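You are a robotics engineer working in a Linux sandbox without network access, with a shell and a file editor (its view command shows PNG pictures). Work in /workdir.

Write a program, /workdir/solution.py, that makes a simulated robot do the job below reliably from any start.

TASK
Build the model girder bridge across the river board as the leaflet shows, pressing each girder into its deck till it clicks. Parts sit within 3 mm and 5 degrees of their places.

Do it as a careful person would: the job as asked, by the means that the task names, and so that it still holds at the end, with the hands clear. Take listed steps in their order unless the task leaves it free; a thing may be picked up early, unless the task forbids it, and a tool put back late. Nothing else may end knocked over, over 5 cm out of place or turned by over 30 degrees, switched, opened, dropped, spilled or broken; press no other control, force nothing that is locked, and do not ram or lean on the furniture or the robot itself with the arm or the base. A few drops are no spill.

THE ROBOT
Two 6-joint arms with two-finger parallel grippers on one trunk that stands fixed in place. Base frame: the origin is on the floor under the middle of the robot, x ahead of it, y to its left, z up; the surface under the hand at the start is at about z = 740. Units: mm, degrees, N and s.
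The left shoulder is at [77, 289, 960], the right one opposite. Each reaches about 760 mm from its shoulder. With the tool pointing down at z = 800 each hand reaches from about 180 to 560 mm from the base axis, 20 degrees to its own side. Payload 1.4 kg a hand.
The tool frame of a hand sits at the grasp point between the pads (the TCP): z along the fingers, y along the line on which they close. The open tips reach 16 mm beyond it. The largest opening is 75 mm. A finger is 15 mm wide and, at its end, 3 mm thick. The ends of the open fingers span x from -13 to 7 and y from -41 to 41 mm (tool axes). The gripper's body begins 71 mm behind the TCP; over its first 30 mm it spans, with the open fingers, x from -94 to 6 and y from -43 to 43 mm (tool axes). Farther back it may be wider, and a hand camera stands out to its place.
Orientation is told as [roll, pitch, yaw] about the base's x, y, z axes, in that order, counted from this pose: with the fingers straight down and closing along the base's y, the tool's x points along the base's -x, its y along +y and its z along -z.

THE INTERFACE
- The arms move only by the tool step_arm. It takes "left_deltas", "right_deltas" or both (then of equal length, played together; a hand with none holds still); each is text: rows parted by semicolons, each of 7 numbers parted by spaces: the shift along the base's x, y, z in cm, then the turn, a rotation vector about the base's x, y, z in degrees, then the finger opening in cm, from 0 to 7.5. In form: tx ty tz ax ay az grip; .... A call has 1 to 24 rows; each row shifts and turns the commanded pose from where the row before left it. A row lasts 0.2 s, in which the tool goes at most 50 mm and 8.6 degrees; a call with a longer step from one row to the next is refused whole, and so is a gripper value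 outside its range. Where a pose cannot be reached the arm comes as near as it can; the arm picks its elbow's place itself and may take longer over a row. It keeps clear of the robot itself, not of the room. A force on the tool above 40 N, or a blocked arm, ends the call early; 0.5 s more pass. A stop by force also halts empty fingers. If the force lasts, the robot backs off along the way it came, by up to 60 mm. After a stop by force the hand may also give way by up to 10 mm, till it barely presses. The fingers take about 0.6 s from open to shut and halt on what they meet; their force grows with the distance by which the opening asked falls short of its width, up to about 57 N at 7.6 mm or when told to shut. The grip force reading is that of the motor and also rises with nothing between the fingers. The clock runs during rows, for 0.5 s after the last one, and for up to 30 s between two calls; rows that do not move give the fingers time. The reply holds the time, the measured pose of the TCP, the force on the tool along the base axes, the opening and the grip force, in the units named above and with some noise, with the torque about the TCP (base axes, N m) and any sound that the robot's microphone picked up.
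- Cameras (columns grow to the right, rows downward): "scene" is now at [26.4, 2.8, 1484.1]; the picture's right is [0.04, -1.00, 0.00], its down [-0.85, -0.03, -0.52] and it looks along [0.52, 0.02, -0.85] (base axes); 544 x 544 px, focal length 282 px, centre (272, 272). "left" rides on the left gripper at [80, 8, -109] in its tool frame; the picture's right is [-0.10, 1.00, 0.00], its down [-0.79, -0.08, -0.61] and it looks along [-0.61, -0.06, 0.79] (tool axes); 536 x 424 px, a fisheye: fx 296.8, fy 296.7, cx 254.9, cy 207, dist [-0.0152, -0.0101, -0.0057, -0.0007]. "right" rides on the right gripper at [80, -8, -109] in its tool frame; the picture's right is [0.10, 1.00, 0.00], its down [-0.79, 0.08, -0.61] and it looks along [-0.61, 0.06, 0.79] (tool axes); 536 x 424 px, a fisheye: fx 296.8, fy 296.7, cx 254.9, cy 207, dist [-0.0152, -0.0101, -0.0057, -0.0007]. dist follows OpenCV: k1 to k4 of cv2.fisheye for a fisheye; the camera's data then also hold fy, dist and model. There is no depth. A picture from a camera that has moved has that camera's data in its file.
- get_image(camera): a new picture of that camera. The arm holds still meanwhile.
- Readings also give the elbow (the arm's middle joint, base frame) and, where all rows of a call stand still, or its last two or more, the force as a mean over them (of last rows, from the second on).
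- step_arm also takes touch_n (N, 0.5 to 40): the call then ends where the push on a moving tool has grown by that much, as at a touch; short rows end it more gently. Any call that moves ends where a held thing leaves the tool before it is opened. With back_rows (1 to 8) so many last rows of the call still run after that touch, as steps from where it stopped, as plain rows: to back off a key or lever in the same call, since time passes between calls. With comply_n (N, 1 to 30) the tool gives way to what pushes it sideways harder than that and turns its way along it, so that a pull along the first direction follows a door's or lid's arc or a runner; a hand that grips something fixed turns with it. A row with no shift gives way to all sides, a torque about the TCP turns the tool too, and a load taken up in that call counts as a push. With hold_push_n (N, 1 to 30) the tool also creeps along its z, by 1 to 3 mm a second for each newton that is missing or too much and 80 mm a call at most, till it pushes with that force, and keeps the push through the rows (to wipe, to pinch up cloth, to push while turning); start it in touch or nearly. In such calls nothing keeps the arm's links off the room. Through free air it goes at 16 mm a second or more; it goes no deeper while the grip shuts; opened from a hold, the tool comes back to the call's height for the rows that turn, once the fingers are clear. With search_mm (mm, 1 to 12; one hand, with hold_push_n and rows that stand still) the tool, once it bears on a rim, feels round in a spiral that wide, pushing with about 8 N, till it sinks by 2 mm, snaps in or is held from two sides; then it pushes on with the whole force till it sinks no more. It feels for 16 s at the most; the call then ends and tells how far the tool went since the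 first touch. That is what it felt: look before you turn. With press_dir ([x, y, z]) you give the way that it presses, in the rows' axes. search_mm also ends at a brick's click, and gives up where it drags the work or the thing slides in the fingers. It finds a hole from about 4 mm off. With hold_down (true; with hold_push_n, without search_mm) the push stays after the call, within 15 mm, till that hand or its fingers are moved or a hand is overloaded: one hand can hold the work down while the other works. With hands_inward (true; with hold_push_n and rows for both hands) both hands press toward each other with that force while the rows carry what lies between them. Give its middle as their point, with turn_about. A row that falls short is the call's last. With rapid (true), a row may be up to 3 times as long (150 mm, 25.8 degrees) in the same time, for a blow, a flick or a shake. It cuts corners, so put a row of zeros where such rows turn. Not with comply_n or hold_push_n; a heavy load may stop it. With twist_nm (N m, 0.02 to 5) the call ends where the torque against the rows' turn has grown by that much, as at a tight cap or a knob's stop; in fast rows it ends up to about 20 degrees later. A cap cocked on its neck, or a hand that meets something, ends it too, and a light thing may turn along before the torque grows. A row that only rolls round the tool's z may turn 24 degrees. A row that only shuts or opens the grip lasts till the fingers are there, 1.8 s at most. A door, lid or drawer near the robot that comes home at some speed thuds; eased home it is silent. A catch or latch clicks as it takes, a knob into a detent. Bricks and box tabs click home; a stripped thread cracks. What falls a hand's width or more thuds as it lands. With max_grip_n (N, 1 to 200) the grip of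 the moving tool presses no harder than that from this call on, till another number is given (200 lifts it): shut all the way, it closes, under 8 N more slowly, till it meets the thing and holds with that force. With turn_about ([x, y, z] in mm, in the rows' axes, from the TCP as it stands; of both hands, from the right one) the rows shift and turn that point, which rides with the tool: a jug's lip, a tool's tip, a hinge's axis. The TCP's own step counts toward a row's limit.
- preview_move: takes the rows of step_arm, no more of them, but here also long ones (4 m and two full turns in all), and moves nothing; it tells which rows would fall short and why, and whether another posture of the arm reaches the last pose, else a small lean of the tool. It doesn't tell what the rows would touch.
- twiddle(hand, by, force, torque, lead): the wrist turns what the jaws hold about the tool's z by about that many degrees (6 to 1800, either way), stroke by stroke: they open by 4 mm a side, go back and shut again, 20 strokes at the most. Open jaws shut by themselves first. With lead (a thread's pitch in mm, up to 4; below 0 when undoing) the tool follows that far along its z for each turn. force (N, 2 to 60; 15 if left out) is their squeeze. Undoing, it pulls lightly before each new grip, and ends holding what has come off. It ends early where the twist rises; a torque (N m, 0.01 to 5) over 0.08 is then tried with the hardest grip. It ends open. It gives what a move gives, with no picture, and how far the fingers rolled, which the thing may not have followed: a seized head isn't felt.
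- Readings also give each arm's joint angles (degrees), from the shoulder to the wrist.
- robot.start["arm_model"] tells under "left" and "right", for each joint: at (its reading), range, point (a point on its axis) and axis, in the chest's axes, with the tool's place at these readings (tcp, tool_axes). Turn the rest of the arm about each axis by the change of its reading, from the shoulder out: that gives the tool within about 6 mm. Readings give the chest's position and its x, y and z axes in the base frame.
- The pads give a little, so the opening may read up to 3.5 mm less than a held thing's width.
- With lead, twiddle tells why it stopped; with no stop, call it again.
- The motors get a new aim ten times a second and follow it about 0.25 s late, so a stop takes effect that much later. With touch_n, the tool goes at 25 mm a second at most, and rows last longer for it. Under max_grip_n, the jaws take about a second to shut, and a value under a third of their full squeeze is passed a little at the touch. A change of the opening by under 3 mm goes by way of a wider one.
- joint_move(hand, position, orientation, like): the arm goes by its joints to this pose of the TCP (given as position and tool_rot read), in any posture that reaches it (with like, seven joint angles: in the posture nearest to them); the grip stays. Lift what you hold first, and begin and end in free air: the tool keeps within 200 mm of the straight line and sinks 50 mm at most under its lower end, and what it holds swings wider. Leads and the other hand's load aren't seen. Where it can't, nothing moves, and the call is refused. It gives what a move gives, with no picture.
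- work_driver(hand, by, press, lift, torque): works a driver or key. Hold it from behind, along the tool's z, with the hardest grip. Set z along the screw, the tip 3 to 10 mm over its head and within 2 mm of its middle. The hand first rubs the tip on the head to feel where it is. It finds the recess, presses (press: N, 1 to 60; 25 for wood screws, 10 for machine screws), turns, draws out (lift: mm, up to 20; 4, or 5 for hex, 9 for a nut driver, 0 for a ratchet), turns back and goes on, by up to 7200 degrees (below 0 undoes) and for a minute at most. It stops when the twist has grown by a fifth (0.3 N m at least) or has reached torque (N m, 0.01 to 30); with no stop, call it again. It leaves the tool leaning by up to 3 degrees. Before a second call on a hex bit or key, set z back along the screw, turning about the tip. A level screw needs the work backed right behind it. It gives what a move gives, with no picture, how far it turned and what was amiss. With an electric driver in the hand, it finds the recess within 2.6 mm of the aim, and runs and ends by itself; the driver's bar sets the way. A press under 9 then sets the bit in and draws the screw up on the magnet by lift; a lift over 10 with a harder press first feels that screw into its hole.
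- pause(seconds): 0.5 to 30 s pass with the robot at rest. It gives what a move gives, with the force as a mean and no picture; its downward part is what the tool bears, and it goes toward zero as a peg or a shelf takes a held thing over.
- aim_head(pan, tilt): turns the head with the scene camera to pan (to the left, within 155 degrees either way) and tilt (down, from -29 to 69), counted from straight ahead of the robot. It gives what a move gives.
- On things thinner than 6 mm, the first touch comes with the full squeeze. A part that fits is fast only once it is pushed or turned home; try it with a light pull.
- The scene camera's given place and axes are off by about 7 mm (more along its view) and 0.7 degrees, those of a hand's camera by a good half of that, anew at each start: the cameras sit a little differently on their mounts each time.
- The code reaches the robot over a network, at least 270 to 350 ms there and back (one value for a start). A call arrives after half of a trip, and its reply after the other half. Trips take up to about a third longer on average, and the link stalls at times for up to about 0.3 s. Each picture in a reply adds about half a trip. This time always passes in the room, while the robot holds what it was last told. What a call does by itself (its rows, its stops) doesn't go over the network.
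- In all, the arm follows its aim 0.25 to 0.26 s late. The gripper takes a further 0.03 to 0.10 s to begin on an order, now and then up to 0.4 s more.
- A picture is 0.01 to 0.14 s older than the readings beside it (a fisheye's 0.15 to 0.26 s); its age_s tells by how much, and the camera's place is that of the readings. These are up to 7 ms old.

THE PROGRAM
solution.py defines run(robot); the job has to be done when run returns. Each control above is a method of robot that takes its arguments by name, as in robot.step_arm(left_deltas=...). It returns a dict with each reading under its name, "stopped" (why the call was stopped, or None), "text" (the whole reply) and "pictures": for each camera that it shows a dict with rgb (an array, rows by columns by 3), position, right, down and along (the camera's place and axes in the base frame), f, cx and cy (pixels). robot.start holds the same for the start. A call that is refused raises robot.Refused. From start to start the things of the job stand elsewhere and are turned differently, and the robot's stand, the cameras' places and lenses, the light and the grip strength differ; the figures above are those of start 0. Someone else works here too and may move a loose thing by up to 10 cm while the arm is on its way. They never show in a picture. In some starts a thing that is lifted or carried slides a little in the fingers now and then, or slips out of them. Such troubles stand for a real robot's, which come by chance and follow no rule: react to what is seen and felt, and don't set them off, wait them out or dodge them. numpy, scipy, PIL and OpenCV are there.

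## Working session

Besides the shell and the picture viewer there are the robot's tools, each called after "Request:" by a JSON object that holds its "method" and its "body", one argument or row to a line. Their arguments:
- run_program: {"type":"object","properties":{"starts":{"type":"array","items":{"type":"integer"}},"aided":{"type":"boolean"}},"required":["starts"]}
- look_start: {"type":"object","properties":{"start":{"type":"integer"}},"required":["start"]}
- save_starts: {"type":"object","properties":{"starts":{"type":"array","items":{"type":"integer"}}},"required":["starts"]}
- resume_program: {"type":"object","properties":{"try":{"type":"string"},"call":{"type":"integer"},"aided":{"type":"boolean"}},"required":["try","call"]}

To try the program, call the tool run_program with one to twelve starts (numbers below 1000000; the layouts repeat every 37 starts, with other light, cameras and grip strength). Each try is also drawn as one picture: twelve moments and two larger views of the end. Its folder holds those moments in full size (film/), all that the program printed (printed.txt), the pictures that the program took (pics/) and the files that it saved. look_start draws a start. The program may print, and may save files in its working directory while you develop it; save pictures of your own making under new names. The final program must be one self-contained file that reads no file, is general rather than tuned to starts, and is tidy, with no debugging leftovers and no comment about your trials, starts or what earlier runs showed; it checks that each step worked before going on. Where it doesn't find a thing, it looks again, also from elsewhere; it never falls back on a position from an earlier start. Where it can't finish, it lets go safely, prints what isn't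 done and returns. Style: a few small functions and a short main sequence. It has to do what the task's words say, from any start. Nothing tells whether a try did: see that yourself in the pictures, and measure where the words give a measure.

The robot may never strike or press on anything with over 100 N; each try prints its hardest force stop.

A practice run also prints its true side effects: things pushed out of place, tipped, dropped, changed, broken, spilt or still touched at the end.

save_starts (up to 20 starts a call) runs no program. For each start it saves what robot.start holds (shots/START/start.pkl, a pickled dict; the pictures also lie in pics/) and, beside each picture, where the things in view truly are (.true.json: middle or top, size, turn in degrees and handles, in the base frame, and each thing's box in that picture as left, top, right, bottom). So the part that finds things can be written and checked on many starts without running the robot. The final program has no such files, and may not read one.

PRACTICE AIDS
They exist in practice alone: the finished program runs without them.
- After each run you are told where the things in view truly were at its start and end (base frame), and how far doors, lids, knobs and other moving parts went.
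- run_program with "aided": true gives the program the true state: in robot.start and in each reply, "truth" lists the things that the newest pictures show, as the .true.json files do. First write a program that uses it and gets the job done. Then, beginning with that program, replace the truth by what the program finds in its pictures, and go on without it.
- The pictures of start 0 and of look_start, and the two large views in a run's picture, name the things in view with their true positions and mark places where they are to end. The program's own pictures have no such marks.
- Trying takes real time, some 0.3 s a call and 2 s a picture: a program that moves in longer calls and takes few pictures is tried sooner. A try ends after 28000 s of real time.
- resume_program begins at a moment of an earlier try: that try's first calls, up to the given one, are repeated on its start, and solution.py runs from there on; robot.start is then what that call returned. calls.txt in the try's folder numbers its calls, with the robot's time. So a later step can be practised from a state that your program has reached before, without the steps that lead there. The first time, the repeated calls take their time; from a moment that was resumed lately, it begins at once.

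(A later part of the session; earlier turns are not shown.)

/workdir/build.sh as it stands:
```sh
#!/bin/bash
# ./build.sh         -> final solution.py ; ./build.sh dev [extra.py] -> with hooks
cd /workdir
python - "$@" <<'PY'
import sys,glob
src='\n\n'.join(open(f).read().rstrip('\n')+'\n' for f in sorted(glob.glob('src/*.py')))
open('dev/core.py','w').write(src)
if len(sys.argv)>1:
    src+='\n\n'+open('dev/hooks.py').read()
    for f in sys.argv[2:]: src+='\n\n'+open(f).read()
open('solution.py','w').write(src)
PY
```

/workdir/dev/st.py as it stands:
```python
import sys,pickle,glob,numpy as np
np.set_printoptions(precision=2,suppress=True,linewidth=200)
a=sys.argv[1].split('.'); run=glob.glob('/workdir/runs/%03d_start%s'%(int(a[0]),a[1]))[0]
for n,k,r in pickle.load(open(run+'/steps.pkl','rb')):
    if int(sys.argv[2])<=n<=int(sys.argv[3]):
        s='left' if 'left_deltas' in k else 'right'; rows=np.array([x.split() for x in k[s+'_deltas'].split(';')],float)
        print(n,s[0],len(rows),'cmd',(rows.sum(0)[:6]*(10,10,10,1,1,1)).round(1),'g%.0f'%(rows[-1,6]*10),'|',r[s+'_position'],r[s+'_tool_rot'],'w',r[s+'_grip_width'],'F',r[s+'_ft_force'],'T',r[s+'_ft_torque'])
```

```bash
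cd /workdir; ./build.sh dev
```

```text
(no output)
```

Request:
{"method": "run_program", "body": {
  "starts": [1024,1025,1026,1027,1028,1029,1030,1031,1032,1033,1034,1035],
  "aided": true
}}

```text
start 1024: the program ran to its end; ended at 1277 s after 647 calls; force stops 0; side effects: none; picture: runs/044_start1024/film.png
truly, at the start (base frame, mm): river board middle [581.0, 78.0, 755.0], turned -92.0 degrees; stone abutment middle [677.0, 364.0, 773.0], turned 82.0 degrees; stone abutment middle [402.0, 500.0, 778.0], turned -12.0 degrees; pointed pier footing middle [556.0, 423.0, 760.0], turned -29.0 degrees; stone pier middle [327.0, 350.0, 762.0], turned -24.0 degrees; top bracing middle [342.0, 5.0, 757.0], turned -90.0 degrees; top bracing middle [342.0, 155.0, 757.0], turned -90.0 degrees; bridge deck middle [428.0, -28.0, 760.0], turned -90.0 degrees; bridge deck middle [428.0, 188.0, 760.0], turned -90.0 degrees; lattice girder middle [456.0, -296.0, 787.0], turned -100.0 degrees; lattice girder middle [506.0, -305.0, 787.0], turned -100.0 degrees; lattice girder middle [555.0, -314.0, 787.0], turned -100.0 degrees; lattice girder middle [604.0, -323.0, 787.0], turned -100.0 degrees; deck board middle [385.0, 80.0, 746.0], turned -90.0 degrees; masonry board middle [497.0, 412.0, 743.0], turned -89.0 degrees; girder board middle [530.0, -310.0, 750.0], turned -100.0 degrees
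truly, at the end (base frame, mm): river board middle [540.0, 77.0, 755.0], turned -90.0 degrees; stone abutment middle [541.0, 260.0, 793.0], turned 90.0 degrees; stone abutment middle [541.0, -104.0, 793.0], turned -90.0 degrees; pointed pier footing middle [541.0, 78.0, 774.0], turned -90.0 degrees; stone pier middle [541.0, 78.0, 802.0], turned -90.0 degrees; top bracing middle [542.0, -14.0, 896.0], turned -90.0 degrees; top bracing middle [542.0, 169.0, 896.0], turned -89.0 degrees; bridge deck middle [541.0, -14.0, 823.0], turned -90.0 degrees; bridge deck middle [541.0, 170.0, 823.0], turned -90.0 degrees; lattice girder middle [565.0, 170.0, 859.0], turned -90.0 degrees; lattice girder middle [565.0, -14.0, 859.0], turned -90.0 degrees; lattice girder middle [518.0, 170.0, 859.0], turned -90.0 degrees; lattice girder middle [518.0, -14.0, 859.0], turned -90.0 degrees; masonry board middle [497.0, 412.0, 743.0], turned -89.0 degrees; girder board middle [496.0, -310.0, 750.0], turned -100.0 degrees; deck board middle [364.0, 81.0, 746.0], turned -91.0 degrees
troubles 0 seated 12
calls 647 t 1277.2 cpu 309

start 1025: the program ran to its end; ended at 1448 s after 733 calls; force stops 0; side effects: none; picture: runs/044_start1025/film.png
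truly, at the start (base frame, mm): river board middle [584.0, 139.0, 755.0], turned -89.0 degrees; stone abutment middle [416.0, 476.0, 779.0], turned 167.0 degrees; stone abutment middle [618.0, 514.0, 779.0], turned 78.0 degrees; pointed pier footing middle [491.0, 470.0, 760.0], turned 0.0 degrees; stone pier middle [478.0, 640.0, 762.0], turned -30.0 degrees; top bracing middle [356.0, 47.0, 757.0], turned -85.0 degrees; top bracing middle [343.0, 197.0, 757.0], turned -85.0 degrees; bridge deck middle [445.0, 22.0, 760.0], turned -85.0 degrees; bridge deck middle [425.0, 237.0, 760.0], turned -85.0 degrees; lattice girder middle [450.0, -217.0, 787.0], turned -105.0 degrees; lattice girder middle [498.0, -230.0, 787.0], turned -105.0 degrees; lattice girder middle [546.0, -243.0, 787.0], turned -105.0 degrees; lattice girder middle [594.0, -257.0, 787.0], turned -105.0 degrees; girder board middle [522.0, -237.0, 750.0], turned -105.0 degrees; masonry board middle [511.0, 470.0, 743.0], turned -90.0 degrees
truly, at the end (base frame, mm): river board middle [553.0, 137.0, 755.0], turned -86.0 degrees; stone abutment middle [567.0, -44.0, 793.0], turned -86.0 degrees; stone abutment middle [539.0, 318.0, 793.0], turned 94.0 degrees; pointed pier footing middle [553.0, 137.0, 774.0], turned 95.0 degrees; stone pier middle [552.0, 136.0, 802.0], turned -85.0 degrees; top bracing middle [545.0, 227.0, 896.0], turned 94.0 degrees; top bracing middle [559.0, 46.0, 896.0], turned -86.0 degrees; bridge deck middle [559.0, 45.0, 823.0], turned -85.0 degrees; bridge deck middle [545.0, 228.0, 823.0], turned 94.0 degrees; lattice girder middle [582.0, 47.0, 859.0], turned -86.0 degrees; lattice girder middle [568.0, 230.0, 859.0], turned -86.0 degrees; lattice girder middle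 [535.0, 43.0, 859.0], turned -86.0 degrees; lattice girder middle [521.0, 226.0, 859.0], turned -86.0 degrees; masonry board middle [511.0, 470.0, 743.0], turned -90.0 degrees; girder board middle [494.0, -234.0, 750.0], turned -105.0 degrees; deck board middle [349.0, 125.0, 746.0], turned -88.0 degrees
troubles 0 seated 12
calls 733 t 1448.2 cpu 330

start 1026: the program ran to its end; ended at 1350 s after 666 calls; force stops 0; side effects: none; picture: runs/044_start1026/film.png
truly, at the start (base frame, mm): river board middle [570.0, -72.0, 755.0], turned -91.0 degrees; stone abutment middle [515.0, 431.0, 773.0], turned -154.0 degrees; stone abutment middle [575.0, 278.0, 779.0], turned -54.0 degrees; pointed pier footing middle [477.0, 240.0, 760.0], turned 172.0 degrees; stone pier middle [401.0, 338.0, 768.0], turned 78.0 degrees; top bracing middle [343.0, -143.0, 757.0], turned -89.0 degrees; top bracing middle [339.0, 7.0, 757.0], turned -89.0 degrees; bridge deck middle [426.0, -211.0, 760.0], turned -93.0 degrees; bridge deck middle [303.0, 272.0, 747.0], turned 87.0 degrees; lattice girder middle [437.0, -450.0, 787.0], turned -87.0 degrees; lattice girder middle [487.0, -448.0, 787.0], turned -87.0 degrees; lattice girder middle [537.0, -445.0, 787.0], turned -87.0 degrees; lattice girder middle [587.0, -442.0, 787.0], turned -87.0 degrees; deck board middle [384.0, -67.0, 746.0], turned -89.0 degrees; masonry board middle [495.0, 270.0, 743.0], turned -90.0 degrees; girder board middle [512.0, -446.0, 750.0], turned -87.0 degrees
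truly, at the end (base frame, mm): river board middle [545.0, -70.0, 755.0], turned -91.0 degrees; stone abutment middle [549.0, 112.0, 793.0], turned 89.0 degrees; stone abutment middle [542.0, -252.0, 793.0], turned -91.0 degrees; pointed pier footing middle [545.0, -70.0, 774.0], turned -91.0 degrees; stone pier middle [545.0, -70.0, 802.0], turned 90.0 degrees; top bracing middle [545.0, -162.0, 896.0], turned -91.0 degrees; top bracing middle [547.0, 21.0, 896.0], turned -91.0 degrees; bridge deck middle [544.0, -162.0, 823.0], turned 89.0 degrees; bridge deck middle [547.0, 21.0, 823.0], turned 89.0 degrees; lattice girder middle [571.0, 21.0, 859.0], turned 89.0 degrees; lattice girder middle [524.0, 22.0, 859.0], turned 89.0 degrees; lattice girder middle [568.0, -162.0, 859.0], turned 89.0 degrees; lattice girder middle [521.0, -162.0, 859.0], turned 89.0 degrees; girder board middle [475.0, -450.0, 750.0], turned -88.0 degrees; masonry board middle [495.0, 270.0, 743.0], turned -90.0 degrees
troubles 1 seated 12
calls 666 t 1349.6 cpu 326

start 1027: the program ran to its end; ended at 1501 s after 741 calls; force stops 0; side effects: none; picture: runs/044_start1027/film.png
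truly, at the start (base frame, mm): river board middle [570.0, 130.0, 755.0], turned -90.0 degrees; stone abutment middle [470.0, 422.0, 779.0], turned -146.0 degrees; stone abutment middle [688.0, 493.0, 773.0], turned 79.0 degrees; pointed pier footing middle [375.0, 563.0, 759.0], turned -65.0 degrees; stone pier middle [389.0, 396.0, 768.0], turned 1.0 degrees; top bracing middle [342.0, 55.0, 757.0], turned -90.0 degrees; top bracing middle [342.0, 205.0, 757.0], turned -90.0 degrees; bridge deck middle [428.0, 22.0, 760.0], turned -90.0 degrees; bridge deck middle [428.0, 238.0, 760.0], turned -90.0 degrees; lattice girder middle [432.0, -225.0, 787.0], turned -98.0 degrees; lattice girder middle [482.0, -232.0, 787.0], turned -98.0 degrees; lattice girder middle [531.0, -239.0, 787.0], turned -98.0 degrees; lattice girder middle [581.0, -246.0, 787.0], turned -98.0 degrees; deck board middle [385.0, 130.0, 746.0], turned -90.0 degrees; girder board middle [506.0, -235.0, 750.0], turned -98.0 degrees; masonry board middle [480.0, 471.0, 743.0], turned -89.0 degrees
truly, at the end (base frame, mm): river board middle [543.0, 132.0, 755.0], turned -91.0 degrees; stone abutment middle [541.0, -50.0, 793.0], turned -91.0 degrees; stone abutment middle [545.0, 314.0, 793.0], turned 89.0 degrees; pointed pier footing middle [543.0, 132.0, 774.0], turned -91.0 degrees; stone pier middle [544.0, 132.0, 802.0], turned -90.0 degrees; top bracing middle [543.0, 38.0, 896.0], turned 89.0 degrees; top bracing middle [545.0, 224.0, 896.0], turned -90.0 degrees; bridge deck middle [545.0, 224.0, 823.0], turned -90.0 degrees; bridge deck middle [543.0, 39.0, 823.0], turned -91.0 degrees; lattice girder middle [568.0, 224.0, 859.0], turned -90.0 degrees; lattice girder middle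 [521.0, 224.0, 859.0], turned -90.0 degrees; lattice girder middle [519.0, 39.0, 859.0], turned -91.0 degrees; lattice girder middle [566.0, 39.0, 859.0], turned -91.0 degrees; masonry board middle [480.0, 471.0, 743.0], turned -89.0 degrees; girder board middle [478.0, -236.0, 750.0], turned -99.0 degrees; deck board middle [353.0, 132.0, 746.0], turned -91.0 degrees
troubles 3 seated 12
calls 741 t 1501.0 cpu 359

start 1028: the program ran to its end; ended at 1491 s after 735 calls; force stops 0; side effects: bridge girder4 is still touched; picture: runs/044_start1028/film.png
truly, at the start (base frame, mm): river board middle [600.0, -6.0, 755.0], turned -90.0 degrees; stone abutment middle [576.0, 318.0, 779.0], turned 8.0 degrees; stone abutment middle [617.0, 418.0, 777.0], turned -60.0 degrees; pointed pier footing middle [341.0, 346.0, 758.0], turned 128.0 degrees; stone pier middle [657.0, 278.0, 762.0], turned -27.0 degrees; top bracing middle [342.0, -95.0, 757.0], turned -90.0 degrees; top bracing middle [342.0, 55.0, 757.0], turned -90.0 degrees; bridge deck middle [355.0, -270.0, 752.0], turned -97.0 degrees; bridge deck middle [432.0, 114.0, 760.0], turned 77.0 degrees; lattice girder middle [454.0, -400.0, 787.0], turned -85.0 degrees; lattice girder middle [504.0, -395.0, 787.0], turned -85.0 degrees; lattice girder middle [554.0, -391.0, 787.0], turned -85.0 degrees; lattice girder middle [603.0, -386.0, 787.0], turned -85.0 degrees; masonry board middle [495.0, 320.0, 743.0], turned -90.0 degrees; girder board middle [529.0, -393.0, 750.0], turned -85.0 degrees
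truly, at the end (base frame, mm): river board middle [562.0, -5.0, 755.0], turned -90.0 degrees; stone abutment middle [560.0, 263.0, 766.0], turned 90.0 degrees; stone abutment middle [568.0, -116.0, 793.0], turned -88.0 degrees; pointed pier footing middle [561.0, 13.0, 781.0], turned 89.0 degrees; stone pier middle [561.0, 55.0, 777.0], turned -91.0 degrees; top bracing middle [342.0, -95.0, 757.0], turned -90.0 degrees; top bracing middle [342.0, 55.0, 757.0], turned -90.0 degrees; bridge deck middle [562.0, -26.0, 815.0], turned -86.0 degrees; bridge deck middle [561.0, 180.0, 783.0], turned 90.0 degrees; lattice girder middle [585.0, 175.0, 817.0], turned 90.0 degrees; lattice girder middle [585.0, -20.0, 849.0], turned 94.0 degrees; lattice girder middle [538.0, 174.0, 817.0], turned 90.0 degrees; lattice girder middle [430.0, -176.0, 772.0], turned 90.0 degrees; deck board middle [385.0, -20.0, 746.0], turned -90.0 degrees; girder board middle [498.0, -396.0, 750.0], turned -85.0 degrees; bridge leaflet middle [815.0, -122.0, 873.0], turned -92.0 degrees
troubles 13 seated 9
ENDED Abort('too many troubles')
calls 735 t 1491.2 cpu 360

start 1029: the program ran to its end; ended at 1283 s after 639 calls; force stops 0; side effects: none; picture: runs/044_start1029/film.png
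truly, at the start (base frame, mm): river board middle [551.0, -30.0, 755.0], turned -90.0 degrees; stone abutment middle [632.0, 259.0, 773.0], turned 2.0 degrees; stone abutment middle [521.0, 454.0, 773.0], turned 123.0 degrees; pointed pier footing middle [500.0, 254.0, 760.0], turned -103.0 degrees; stone pier middle [380.0, 361.0, 768.0], turned -142.0 degrees; top bracing middle [292.0, -95.0, 757.0], turned -90.0 degrees; top bracing middle [292.0, 55.0, 757.0], turned -90.0 degrees; bridge deck middle [290.0, -275.0, 752.0], turned 108.0 degrees; bridge deck middle [260.0, 222.0, 752.0], turned 86.0 degrees; lattice girder middle [402.0, -413.0, 787.0], turned -93.0 degrees; lattice girder middle [452.0, -415.0, 787.0], turned -93.0 degrees; lattice girder middle [502.0, -417.0, 787.0], turned -93.0 degrees; lattice girder middle [552.0, -420.0, 787.0], turned -93.0 degrees; deck board middle [335.0, -20.0, 746.0], turned -90.0 degrees; girder board middle [477.0, -416.0, 750.0], turned -93.0 degrees; masonry board middle [455.0, 300.0, 743.0], turned -89.0 degrees
truly, at the end (base frame, mm): river board middle [539.0, -30.0, 755.0], turned -90.0 degrees; stone abutment middle [540.0, 151.0, 793.0], turned 90.0 degrees; stone abutment middle [539.0, -213.0, 793.0], turned -90.0 degrees; pointed pier footing middle [540.0, -30.0, 774.0], turned -90.0 degrees; stone pier middle [539.0, -31.0, 802.0], turned -90.0 degrees; top bracing middle [540.0, -122.0, 896.0], turned 90.0 degrees; top bracing middle [539.0, 60.0, 896.0], turned 90.0 degrees; bridge deck middle [540.0, -123.0, 823.0], turned -90.0 degrees; bridge deck middle [539.0, 61.0, 823.0], turned -90.0 degrees; lattice girder middle [563.0, 61.0, 859.0], turned 90.0 degrees; lattice girder middle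 [563.0, -123.0, 859.0], turned 90.0 degrees; lattice girder middle [516.0, 61.0, 859.0], turned 90.0 degrees; lattice girder middle [516.0, -123.0, 859.0], turned 90.0 degrees; girder board middle [477.0, -416.0, 750.0], turned -93.0 degrees; masonry board middle [455.0, 300.0, 743.0], turned -89.0 degrees
troubles 0 seated 12
calls 639 t 1282.4 cpu 297

start 1030: the program ran to its end; ended at 1510 s after 770 calls; force stops 0; side effects: none; picture: runs/044_start1030/film.png
truly, at the start (base frame, mm): river board middle [589.0, 78.0, 755.0], turned 82.0 degrees; stone abutment middle [343.0, 352.0, 776.0], turned -99.0 degrees; stone abutment middle [581.0, 497.0, 779.0], turned 178.0 degrees; pointed pier footing middle [398.0, 476.0, 760.0], turned -169.0 degrees; stone pier middle [591.0, 421.0, 768.0], turned -91.0 degrees; top bracing middle [342.0, 5.0, 757.0], turned -90.0 degrees; top bracing middle [342.0, 155.0, 757.0], turned -90.0 degrees; bridge deck middle [428.0, -28.0, 760.0], turned -90.0 degrees; bridge deck middle [428.0, 188.0, 760.0], turned -90.0 degrees; lattice girder middle [439.0, -322.0, 787.0], turned -78.0 degrees; lattice girder middle [488.0, -312.0, 787.0], turned -78.0 degrees; lattice girder middle [537.0, -302.0, 787.0], turned -78.0 degrees; lattice girder middle [586.0, -292.0, 787.0], turned -78.0 degrees; deck board middle [385.0, 80.0, 746.0], turned -90.0 degrees; girder board middle [513.0, -307.0, 750.0], turned -78.0 degrees; masonry board middle [495.0, 420.0, 743.0], turned -90.0 degrees
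truly, at the end (base frame, mm): river board middle [564.0, 81.0, 755.0], turned 84.0 degrees; stone abutment middle [544.0, -99.0, 793.0], turned -96.0 degrees; stone abutment middle [582.0, 262.0, 793.0], turned 84.0 degrees; pointed pier footing middle [563.0, 81.0, 774.0], turned 84.0 degrees; stone pier middle [563.0, 81.0, 802.0], turned -95.0 degrees; top bracing middle [553.0, -10.0, 896.0], turned 84.0 degrees; top bracing middle [572.0, 171.0, 896.0], turned -96.0 degrees; bridge deck middle [572.0, 172.0, 823.0], turned 84.0 degrees; bridge deck middle [553.0, -10.0, 823.0], turned -96.0 degrees; lattice girder middle [596.0, 169.0, 859.0], turned 84.0 degrees; lattice girder middle [576.0, -13.0, 859.0], turned 84.0 degrees; lattice girder middle [549.0, 174.0, 859.0], turned 84.0 degrees; lattice girder middle [530.0, -8.0, 859.0], turned 84.0 degrees; masonry board middle [495.0, 420.0, 743.0], turned -90.0 degrees; girder board middle [483.0, -309.0, 750.0], turned -78.0 degrees; deck board middle [347.0, 85.0, 746.0], turned -95.0 degrees
troubles 1 seated 12
calls 770 t 1509.7 cpu 349

start 1031: the program ran to its end; ended at 1346 s after 695 calls; force stops 0; side effects: none; picture: runs/044_start1031/film.png
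truly, at the start (base frame, mm): river board middle [600.0, -66.0, 755.0], turned -87.0 degrees; stone abutment middle [664.0, 323.0, 773.0], turned -115.0 degrees; stone abutment middle [534.0, 303.0, 779.0], turned 175.0 degrees; pointed pier footing middle [475.0, 270.0, 760.0], turned 0.0 degrees; stone pier middle [682.0, 224.0, 762.0], turned 13.0 degrees; top bracing middle [342.0, -145.0, 757.0], turned -90.0 degrees; top bracing middle [342.0, 5.0, 757.0], turned -90.0 degrees; bridge deck middle [428.0, -178.0, 760.0], turned -90.0 degrees; bridge deck middle [358.0, 177.0, 753.0], turned 58.0 degrees; lattice girder middle [431.0, -469.0, 787.0], turned -93.0 degrees; lattice girder middle [481.0, -471.0, 787.0], turned -93.0 degrees; lattice girder middle [531.0, -473.0, 787.0], turned -93.0 degrees; lattice girder middle [580.0, -476.0, 787.0], turned -93.0 degrees; deck board middle [385.0, -70.0, 746.0], turned -90.0 degrees; girder board middle [506.0, -472.0, 750.0], turned -93.0 degrees; masonry board middle [495.0, 270.0, 743.0], turned -90.0 degrees
truly, at the end (base frame, mm): river board middle [567.0, -65.0, 755.0], turned -88.0 degrees; stone abutment middle [572.0, -246.0, 793.0], turned -88.0 degrees; stone abutment middle [562.0, 117.0, 793.0], turned 92.0 degrees; pointed pier footing middle [567.0, -65.0, 774.0], turned 92.0 degrees; stone pier middle [567.0, -65.0, 802.0], turned -88.0 degrees; top bracing middle [569.0, -156.0, 896.0], turned -88.0 degrees; top bracing middle [564.0, 26.0, 896.0], turned -89.0 degrees; bridge deck middle [569.0, -157.0, 823.0], turned -88.0 degrees; bridge deck middle [564.0, 26.0, 823.0], turned -89.0 degrees; lattice girder middle [587.0, 27.0, 859.0], turned 91.0 degrees; lattice girder middle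 [592.0, -156.0, 859.0], turned 92.0 degrees; lattice girder middle [540.0, 26.0, 859.0], turned 91.0 degrees; lattice girder middle [545.0, -158.0, 859.0], turned 92.0 degrees; girder board middle [468.0, -476.0, 750.0], turned -92.0 degrees; masonry board middle [495.0, 270.0, 743.0], turned -90.0 degrees; deck board middle [354.0, -71.0, 746.0], turned -88.0 degrees
troubles 0 seated 12
calls 695 t 1345.5 cpu 325

start 1032: the program ran to its end; ended at 1406 s after 717 calls; force stops 0; side effects: none; picture: runs/044_start1032/film.png
truly, at the start (base frame, mm): river board middle [564.0, -19.0, 755.0], turned -91.0 degrees; stone abutment middle [616.0, 360.0, 779.0], turned 127.0 degrees; stone abutment middle [572.0, 455.0, 777.0], turned -44.0 degrees; pointed pier footing middle [355.0, 307.0, 759.0], turned 98.0 degrees; stone pier middle [365.0, 401.0, 766.0], turned 124.0 degrees; top bracing middle [342.0, -95.0, 757.0], turned -90.0 degrees; top bracing middle [342.0, 55.0, 757.0], turned -90.0 degrees; bridge deck middle [326.0, -260.0, 752.0], turned 70.0 degrees; bridge deck middle [428.0, 88.0, 760.0], turned -90.0 degrees; lattice girder middle [453.0, -412.0, 787.0], turned -82.0 degrees; lattice girder middle [503.0, -405.0, 787.0], turned -82.0 degrees; lattice girder middle [552.0, -399.0, 787.0], turned -82.0 degrees; lattice girder middle [602.0, -392.0, 787.0], turned -82.0 degrees; deck board middle [385.0, -20.0, 746.0], turned -90.0 degrees; girder board middle [528.0, -402.0, 750.0], turned -82.0 degrees; masonry board middle [504.0, 353.0, 743.0], turned -96.0 degrees
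truly, at the end (base frame, mm): river board middle [531.0, -18.0, 755.0], turned -91.0 degrees; stone abutment middle [535.0, 163.0, 793.0], turned 89.0 degrees; stone abutment middle [528.0, -200.0, 793.0], turned -91.0 degrees; pointed pier footing middle [532.0, -19.0, 774.0], turned 89.0 degrees; stone pier middle [532.0, -18.0, 802.0], turned 90.0 degrees; top bracing middle [532.0, -110.0, 896.0], turned -91.0 degrees; top bracing middle [534.0, 72.0, 896.0], turned -91.0 degrees; bridge deck middle [534.0, 73.0, 823.0], turned 89.0 degrees; bridge deck middle [531.0, -110.0, 823.0], turned -91.0 degrees; lattice girder middle [557.0, 73.0, 859.0], turned 89.0 degrees; lattice girder middle [554.0, -111.0, 859.0], turned 89.0 degrees; lattice girder middle [510.0, 73.0, 859.0], turned 89.0 degrees; lattice girder middle [507.0, -110.0, 859.0], turned 89.0 degrees; masonry board middle [504.0, 353.0, 743.0], turned -96.0 degrees; girder board middle [498.0, -407.0, 750.0], turned -82.0 degrees
troubles 2 seated 12
calls 717 t 1406.2 cpu 337

start 1033: the program ran to its end; ended at 1722 s after 858 calls; force stops 0; side effects: none; picture: runs/044_start1033/film.png
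truly, at the start (base frame, mm): river board middle [604.0, 79.0, 755.0], turned -87.0 degrees; stone abutment middle [573.0, 371.0, 779.0], turned -145.0 degrees; stone abutment middle [689.0, 456.0, 773.0], turned 59.0 degrees; pointed pier footing middle [479.0, 530.0, 758.0], turned 5.0 degrees; stone pier middle [317.0, 392.0, 762.0], turned 8.0 degrees; top bracing middle [366.0, 5.0, 757.0], turned -88.0 degrees; top bracing middle [361.0, 154.0, 757.0], turned -88.0 degrees; bridge deck middle [453.0, -25.0, 760.0], turned -88.0 degrees; bridge deck middle [448.0, 251.0, 759.0], turned -85.0 degrees; lattice girder middle [442.0, -323.0, 787.0], turned -93.0 degrees; lattice girder middle [492.0, -325.0, 787.0], turned -93.0 degrees; lattice girder middle [542.0, -327.0, 787.0], turned -93.0 degrees; lattice girder middle [592.0, -330.0, 787.0], turned -93.0 degrees; masonry board middle [492.0, 418.0, 743.0], turned -91.0 degrees; deck board middle [407.0, 81.0, 746.0], turned -88.0 degrees; girder board middle [517.0, -326.0, 750.0], turned -93.0 degrees
truly, at the end (base frame, mm): river board middle [573.0, 79.0, 755.0], turned -88.0 degrees; stone abutment middle [581.0, -103.0, 793.0], turned -87.0 degrees; stone abutment middle [565.0, 260.0, 793.0], turned 93.0 degrees; pointed pier footing middle [573.0, 78.0, 774.0], turned -88.0 degrees; stone pier middle [573.0, 78.0, 802.0], turned 93.0 degrees; top bracing middle [576.0, -13.0, 896.0], turned -87.0 degrees; top bracing middle [569.0, 169.0, 896.0], turned -88.0 degrees; bridge deck middle [576.0, -13.0, 823.0], turned -87.0 degrees; bridge deck middle [568.0, 170.0, 823.0], turned 92.0 degrees; lattice girder middle [592.0, 171.0, 859.0], turned 92.0 degrees; lattice girder middle [600.0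, -12.0, 859.0], turned -87.0 degrees; lattice girder middle [545.0, 169.0, 859.0], turned 92.0 degrees; lattice girder middle [553.0, -14.0, 859.0], turned 93.0 degrees; masonry board middle [492.0, 418.0, 743.0], turned -91.0 degrees; girder board middle [497.0, -325.0, 750.0], turned -92.0 degrees; deck board middle [381.0, 81.0, 746.0], turned -88.0 degrees
troubles 3 seated 12
calls 858 t 1722.0 cpu 434

start 1034: the program ran to its end; ended at 1452 s after 731 calls; force stops 0; side effects: none; picture: runs/044_start1034/film.png
truly, at the start (base frame, mm): river board middle [594.0, -20.0, 755.0], turned -92.0 degrees; stone abutment middle [593.0, 330.0, 779.0], turned 123.0 degrees; stone abutment middle [532.0, 445.0, 773.0], turned -131.0 degrees; pointed pier footing middle [400.0, 424.0, 759.0], turned -69.0 degrees; stone pier middle [402.0, 268.0, 768.0], turned 155.0 degrees; top bracing middle [354.0, -95.0, 757.0], turned -89.0 degrees; top bracing middle [351.0, 55.0, 757.0], turned -89.0 degrees; bridge deck middle [441.0, -126.0, 760.0], turned -89.0 degrees; bridge deck middle [437.0, 90.0, 760.0], turned -89.0 degrees; lattice girder middle [433.0, -392.0, 787.0], turned -96.0 degrees; lattice girder middle [483.0, -397.0, 787.0], turned -96.0 degrees; lattice girder middle [533.0, -401.0, 787.0], turned -96.0 degrees; lattice girder middle [583.0, -406.0, 787.0], turned -96.0 degrees; masonry board middle [499.0, 321.0, 743.0], turned -94.0 degrees; girder board middle [508.0, -399.0, 750.0], turned -96.0 degrees
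truly, at the end (base frame, mm): river board middle [561.0, -16.0, 755.0], turned -93.0 degrees; stone abutment middle [569.0, 165.0, 793.0], turned 87.0 degrees; stone abutment middle [552.0, -198.0, 793.0], turned -93.0 degrees; pointed pier footing middle [561.0, -16.0, 774.0], turned -92.0 degrees; stone pier middle [560.0, -16.0, 802.0], turned 88.0 degrees; top bracing middle [556.0, -107.0, 896.0], turned -93.0 degrees; top bracing middle [565.0, 76.0, 896.0], turned -93.0 degrees; bridge deck middle [556.0, -107.0, 823.0], turned -92.0 degrees; bridge deck middle [564.0, 76.0, 823.0], turned -93.0 degrees; lattice girder middle [579.0, -108.0, 859.0], turned 88.0 degrees; lattice girder middle [588.0, 75.0, 859.0], turned 87.0 degrees; lattice girder middle [541.0, 77.0, 859.0], turned 87.0 degrees; lattice girder middle [532.0, -106.0, 859.0], turned 88.0 degrees; girder board middle [481.0, -402.0, 750.0], turned -97.0 degrees; masonry board middle [499.0, 321.0, 743.0], turned -94.0 degrees
troubles 0 seated 12
calls 731 t 1451.7 cpu 337

start 1035: the program ran to its end; ended at 1383 s after 651 calls; force stops 0; side effects: none; picture: runs/044_start1035/film.png
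truly, at the start (base frame, mm): river board middle [531.0, 134.0, 755.0], turned -91.0 degrees; stone abutment middle [458.0, 601.0, 773.0], turned -52.0 degrees; stone abutment middle [593.0, 547.0, 776.0], turned -42.0 degrees; pointed pier footing middle [340.0, 383.0, 759.0], turned 82.0 degrees; stone pier middle [362.0, 548.0, 768.0], turned 43.0 degrees; top bracing middle [292.0, 55.0, 757.0], turned -90.0 degrees; top bracing middle [292.0, 205.0, 757.0], turned -90.0 degrees; bridge deck middle [385.0, -22.0, 759.0], turned 81.0 degrees; bridge deck middle [378.0, 238.0, 760.0], turned -90.0 degrees; lattice girder middle [386.0, -251.0, 787.0], turned -107.0 degrees; lattice girder middle [434.0, -266.0, 787.0], turned -107.0 degrees; lattice girder middle [482.0, -280.0, 787.0], turned -107.0 degrees; lattice girder middle [530.0, -295.0, 787.0], turned -107.0 degrees; deck board middle [335.0, 130.0, 746.0], turned -90.0 degrees; girder board middle [458.0, -273.0, 750.0], turned -107.0 degrees; masonry board middle [445.0, 470.0, 743.0], turned -90.0 degrees
truly, at the end (base frame, mm): river board middle [525.0, 133.0, 755.0], turned -91.0 degrees; stone abutment middle [522.0, -50.0, 793.0], turned -91.0 degrees; stone abutment middle [528.0, 315.0, 793.0], turned 89.0 degrees; pointed pier footing middle [524.0, 133.0, 774.0], turned 89.0 degrees; stone pier middle [524.0, 132.0, 802.0], turned 89.0 degrees; top bracing middle [522.0, 39.0, 896.0], turned 89.0 degrees; top bracing middle [526.0, 224.0, 896.0], turned -91.0 degrees; bridge deck middle [522.0, 40.0, 823.0], turned 89.0 degrees; bridge deck middle [526.0, 224.0, 823.0], turned 89.0 degrees; lattice girder middle [549.0, 224.0, 859.0], turned -91.0 degrees; lattice girder middle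 [499.0, 40.0, 859.0], turned -91.0 degrees; lattice girder middle [502.0, 225.0, 859.0], turned -91.0 degrees; lattice girder middle [546.0, 40.0, 859.0], turned -91.0 degrees; masonry board middle [445.0, 470.0, 743.0], turned -90.0 degrees; girder board middle [429.0, -274.0, 750.0], turned -107.0 degrees; deck board middle [335.0, 130.0, 746.0], turned -90.0 degrees
troubles 0 seated 12
calls 651 t 1383.0 cpu 308
```

```bash
cd /workdir; cp dev/solution_035.py solution.py; grep -n "Trying\|== install\|take \|STOP\|TEXT" runs/044_start1028/log.txt | cut -c1-200 | tail -45
```

```text
290:   STOP 345 stopped in row 12 (right hand): the held thing left the tool; the commanded pose is now the measured one
291:Trying again: the right arm was stopped in row 12 (right hand): the held thing left the tool; the commanded pose is now the measured one.
300:== install deck [0 92.5 76] call 354 t 659.6 cpu 166
301:  take deck left 144 2.7 [0 15 12.5] [-0.1 -0.9 0.5] [0 -0.5 -0.9]
330:== install deck [0 -92.5 76] call 386 t 724.6 cpu 182
331:  take deck right 87 2.6 [0 -15 12.5] [0.2 0.8 0.5] [0.1 0.5 -0.8]
360:== install girder [23.5 0 2] call 421 t 792.3 cpu 195
361:  take girder right 212 15.9 [0 47 67] [-0.1 0.9 -0.5] [0.1 -0.5 -0.9]
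376:  take girder left 107 1.8 [0 0 67] [0 0.3 -0.9] [0 -0.9 -0.3]
418:   TEXT 480 ['heard: snap']
424:== install girder [23.5 0 2] call 485 t 923.9 cpu 219
425:  take girder right 84 5.8 [0 -24 67] [0.1 -0.6 0.8] [0.1 -0.8 -0.6]
455:   TEXT 515 ['heard: snap']
461:  take rack right 45 1.4 [-25 0 20] [-0.1 1 -0.2] [0 -0.2 -1]
480:== install girder [-23.5 0 2] call 553 t 1056.9 cpu 244
481:  take girder right 208 8.1 [0 47 67] [-0.1 0.6 -0.8] [0.1 -0.8 -0.6]
510:   TEXT 579 ['heard: snap']
516:== install girder [-23.5 0 2] call 584 t 1120.7 cpu 261
517:  take girder right 114 1.7 [0 0 67] [-0.1 0.8 -0.6] [0.1 -0.6 -0.8]
529:   TEXT 602 ['heard: pop']
534:Trying again: the river board is not where it was.
537:== install girder [-23.5 0 2] call 608 t 1183.2 cpu 272
543:Trying again: the river board is not where it was.
546:== install girder [-23.5 0 2] call 619 t 1211.3 cpu 280
552:Trying again: the river board is not where it was.
555:== install girder [-23.5 0 2] call 630 t 1239.1 cpu 287
561:Trying again: the river board is not where it was.
564:== install girder [-23.5 0 2] call 641 t 1267.1 cpu 295
570:Trying again: the river board is not where it was.
581:== install girder [-23.5 0 2] call 668 t 1334.5 cpu 319
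582:  take girder left 248 9.5 [0 -26 67.5] [0.1 1 -0.1] [0.7 -0.2 -0.7]
595:Trying again: the river board is not where it was.
598:== install girder [-23.5 0 2] call 689 t 1392.1 cpu 333
604:Trying again: the river board is not where it was.
607:== install girder [-23.5 0 2] call 698 t 1413.2 cpu 340
613:Trying again: the river board is not where it was.
616:== install girder [-23.5 0 2] call 707 t 1434.0 cpu 346
622:Trying again: the river board is not where it was.
625:== install girder [-23.5 0 2] call 716 t 1455.0 cpu 353
631:Trying again: the river board is not where it was.
633:   TEXT 726 ["left hand would fall short: row 20, 21 (row 20: the arm would meet the robot's body; short by 7.0 mm and 0.0 degrees; another posture of the arm reaches the last pose)"]
635:   TEXT 732 ["left hand out of reach, approached as far as the arm can: row 4 (row 4: the arm would meet the robot's body; short by 10.0 mm and 0.0 degrees)"]
636:Trying again: the left arm was sent out of reach.
638:   TEXT 735 ["left hand out of reach, approached as far as the arm can: row 1 (row 1: the arm would meet the robot's body; short by 11.0 mm and 0.0 degrees)"]
639:Trying again: the left arm was sent out of reach.
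```

```bash
cd /workdir; for s in 1026 1027 1030 1032 1033; do echo == $s; grep -n -B1 "Trying" runs/044_start$s/log.txt | cut -c1-170; done
```

```text
== 1026
224-  #266 footing NO 0.17/-27 0.22/-17 0.22/-19 d[0 0 0 0 0 0] err
225:Trying again: the footing is not where it was.
== 1027
138-  #175 abutment ok 0.17/-41 0.18/-40 0.18/-41 0.76/41 0.61/21 0.52/10 0.34/-14 0.76/41 0.53/10 0.36/-10 0.23/-43 0.30/-15 0.32/-17 0.24/-27 0.27/-20 d[76.8 -7.5 2.1 0
139:Trying again: the abutment is not where it was.
--
199-   miss 236 [-2.2 -0.1 17 -0.2 0.9 0.2] [0.1 -0.7 1.4]
200:Trying again: the abutment has turned in the fingers.
--
371-  #446 girder ok 0.76/154 0.76/155 0.76/156 d[-1.6 1.6 0.4 0 0.2 0.3] err[-4.1 10.3 -1.5 0.5]
372:Trying again: the girder cannot be reached.
== 1030
298-   STOP 355 stopped in row 9 (left hand): the held thing left the tool; the commanded pose is now the measured one
299:Trying again: the left arm was stopped in row 9 (left hand): the held thing left the tool; the commanded pose is now the measured one.
== 1032
27-  #42 river board ok 0.73/421 0.73/421 0.73/421 d[1.1 -2.9 0 -0.1 -0.1 -0.4] err[17.5 9.6 0.8 1.2]
28:Trying again: the right hand bears on something.
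--
537-   TEXT 590 ['heard: thud']
538:Trying again: the left arm was stopped in row 10 (left hand): the held thing left the tool; the commanded pose is now the measured one.
== 1033
204-  #248 footing ok 0.17/-43 0.18/-43 0.18/-43 0.72/39 0.70/37 0.44/0 0.31/-11 0.14/-44 0.09/-52 d[45.8 35.9 -4.2 -2.3 -4.5 -170.9] err[4 8.9 2.4 0.8]
205:Trying again: the footing is not where it was.
--
250-   STOP 301 stopped in row 10 (left hand): the held thing left the tool; the commanded pose is now the measured one
251:Trying again: the left arm was stopped in row 10 (left hand): the held thing left the tool; the commanded pose is now the measured one.
--
288-   STOP 342 stopped in row 9 (left hand): the held thing left the tool; the commanded pose is now the measured one
289:Trying again: the left arm was stopped in row 9 (left hand): the held thing left the tool; the commanded pose is now the measured one.
```

```bash
cd /workdir && cmp solution.py dev/solution_035.py && echo same; sed -n 505,540p runs/044_start1028/log.txt | cut -c1-260; python dev/st.py 44.1028 594 606 | cut -c1-260
```

```text
same
  move right 576 calls 1 miss [1.1 0.5 0.2 -0.3 0.1 0.2] F [6.9 2.6 3.8] q3 -41
  #578 river board ok 0.61/508 0.61/510 0.61/507 d[0.5 -0.1 0.2 0 -0.1 0] err[-2.2 2.3 0.8 0.8]
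  #578 deck ok 0.32/5 0.32/5 d[0 0 0 0 0 0] err[-4.1 2.9 1.1 0]
  #578 girder ok 0.64/96 0.64/97 0.64/97 d[0.3 -0.6 -0.7 -0.1 -0.1 -0.1] err[-4.5 2.2 0.5 0.6]
   miss 578 [0.2 0.5 4.8 0.6 -0.5 -0.4] [0.2 0.3 1.3]
   TEXT 579 ['heard: snap']
   settle 0 True [0 0]
  #584 river board ok 0.62/674 0.62/675 0.62/675 d[0.3 0.3 0.2 0 0 0] err[-2.2 2.5 0.8 0.8]
  #584 deck ok 0.36/17 0.36/17 d[0.1 0.1 0 0 0 0] err[-4.7 1.2 1.1 0]
  #584 girder ok 0.68/129 0.68/129 0.69/128 d[0.2 -0.1 -0.1 -0.1 0 -0.1] err[-4.2 2.5 0.1 0.6]
   miss 584 [-0.1 -0.7 0.4 0.2 0 -0.4] [0.7 0.5 -1.5]
== install girder [-23.5 0 2] call 584 t 1120.7 cpu 261
  take girder right 114 1.7 [0 0 67] [-0.1 0.8 -0.6] [0.1 -0.6 -0.8]
  swing left 586 at [270 440 975] miss [0 -0.6 2.4 -0.6 -0.3 -0.3] q [33 6 10 72 2 -2]
  swing right 589 at [564.8 -350 858.2] miss [1.1 -2.8 -4.7 0 -0.3 -0.3] q [2 55 -38 68 -39 88]
  #590 rack ok 0.74/62 0.74/62 0.74/63 0.41/-6 0.17/-36 0.40/-5 0.35/-16 0.16/-45 0.14/-36 d[2.2 -0.9 0.5 -0.2 -0.3 0] err[-4.1 0 0.8 0.3]
  #590 girder ok 0.64/23 0.64/24 0.64/23 d[0 0 0 0 0 0] err[-3.3 1.2 1.2 0.4]
  move right 591 calls 1 miss [-0.2 0.7 -1.2 0.3 0.2 0.4] F [1.8 0.2 0.6] q3 -34
  #592 rack ok 0.76/88 0.76/88 0.76/88 d[0.5 -0.1 0.6 0 0 0.1] err[-3.8 0 0.8 0.3]
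  #592 girder ok 0.67/18 0.68/18 0.68/18 d[0 0 0 0 0 0] err[-3.1 1.2 1.2 0.4]
  move right 595 calls 3 miss [0.1 -0.1 0.9 0.1 -0.1 0] F [-1.2 0 -0.9] q3 -31
  #596 rack ok 0.71/82 0.71/82 0.70/82 d[0.6 0.3 0.5 0.1 -0.1 0] err[-3.5 0.1 0.8 0.2]
  #596 girder ok 0.55/15 0.55/15 0.57/16 d[0 0 0 0 0 0] err[-2.9 1.2 1.2 0.3]
  move right 597 calls 1 miss [0.2 0.4 0.6 -0.2 0.1 0] F [0.6 0.6 -1.3] q3 -31
   TEXT 602 ['heard: pop']
  swing right 602 at [538.1 -101.3 921.1] miss [1.3 0.7 -0.9 1 -0.4 0] q [14 51 -43 69 39 -70]
  swing left 605 at [441.1 -60.7 956.9] miss [-1.7 0.5 0.5 -0.1 0 0.5] q [-48 25 0 15 18 -15]
  #606 river board NO 0.19/-467 0.19/-453 0.20/-434 0.14/-558 0.10/-450 0.17/-466 0.09/-460 0.08/-322 0.12/-400 d[0 0 0 0 0 0] err
  #606 river board NO 0.19/-204 0.20/-192 0.21/-161 d[0 0 0 0 0 0] err
Trying again: the river board is not where it was.
   TRUTH [([585.0, 175.0, 817.0], 90.0, 10), ([581.0, -23.0, 850.0], 90.0, 7), ([538.0, 174.0, 817.0], 90.0, 10), ([539.0, -96.0, 885.0], 90.0, 1)]
   TRUTH [([585.0, 175.0, 817.0], 90.0, 10), ([581.0, -23.0, 850.0], 90.0, 7), ([538.0, 174.0, 817.0], 90.0, 10), ([542.0, -95.0, 913.0], 90.0, 1)]
== install girder [-23.5 0 2] call 608 t 1183.2 cpu 272
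  swing left 611 at [270 440 975] miss [0.9 0.4 -1.2 -0.2 0.1 -0.5] q [33 6 10 73 2 -2]
  swing right 613 at [538.1 -101.3 921.1] miss [2.4 1 3.4 -0.2 -0.9 -0.1] q [14 51 -42 68 41 -70]
  swing left 616 at [439.7 -60.1 952.7] miss [-0.1 -0.5 -0.8 -0.4 -0.3 0.5] q [-48 25 1 15 18 -15]
594 r 2 cmd [-1.6  0.4 -0.4  0.3  0.4  0.3] g19 | [571.7, -387.9, 819.2] [4.4, -39.3, -89.3] w 19.2 F [3.6, 0.5, 0.1] T [-0.05, -0.01, -0.01]
595 r 2 cmd [ 0.5  0.5  2.   0.1 -0.2 -0.1] g19 | [572.1, -387.3, 820.3] [4.5, -39.3, -89.4] w 19.2 F [-1.2, 0.0, -0.9] T [0.0, -0.02, 0.0]
597 r 2 cmd [ 0.6  0.1  1.4  0.2 -0.2 -0.1] g19 | [572.5, -387.6, 821.1] [4.9, -39.0, -89.7] w 19.2 F [0.6, 0.6, -1.3] T [0.0, -0.02, -0.01]
598 r 5 cmd [0. 0. 0. 0. 0. 0.] g0 | [572.7, -387.8, 822.9] [4.8, -38.8, -89.7] w 3.9 F [3.9, 1.3, 0.6] T [-0.02, 0.0, -0.01]
599 r 4 cmd [ 0.2  0.  28.   0.  -0.   0. ] g0 | [573.3, -388.5, 849.1] [5.0, -38.8, -89.8] w 3.9 F [-3.2, 0.7, -1.4] T [-0.03, -0.03, 0.02]
601 r 24 cmd [-48.1 177.1 120.6  32.8  19.7 108.8] g0 | [551.7, -207.9, 973.1] [6.5, -20.2, 22.6] w 3.9 F [2.8, 0.7, -2.1] T [0.1, -0.73, -0.05]
602 r 18 cmd [ 16.1 109.8 -42.9  21.8 -22.3  61.3] g0 | [539.5, -102.3, 926.6] [-0.2, -41.1, 89.0] w 3.9 F [8.4, 1.4, -0.2] T [-0.06, 0.02, -0.05]
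604 l 24 cmd [ 174.3 -494.3    3.9    2.8  -44.   -60.7] g75 | [454.4, -50.0, 977.1] [0.4, -50.9, -23.3] w 75.0 F [-2.8, 2.8, -0.5] T [-0.05, -0.02, 0.01]
605 l 4 cmd [-10.  -20.7 -12.   -1.1  -1.1  -1.8] g75 | [444.8, -69.2, 963.2] [-0.3, -52.2, -24.5] w 75.0 F [1.4, -0.6, 0.6] T [0.01, 0.0, 0.0]
```

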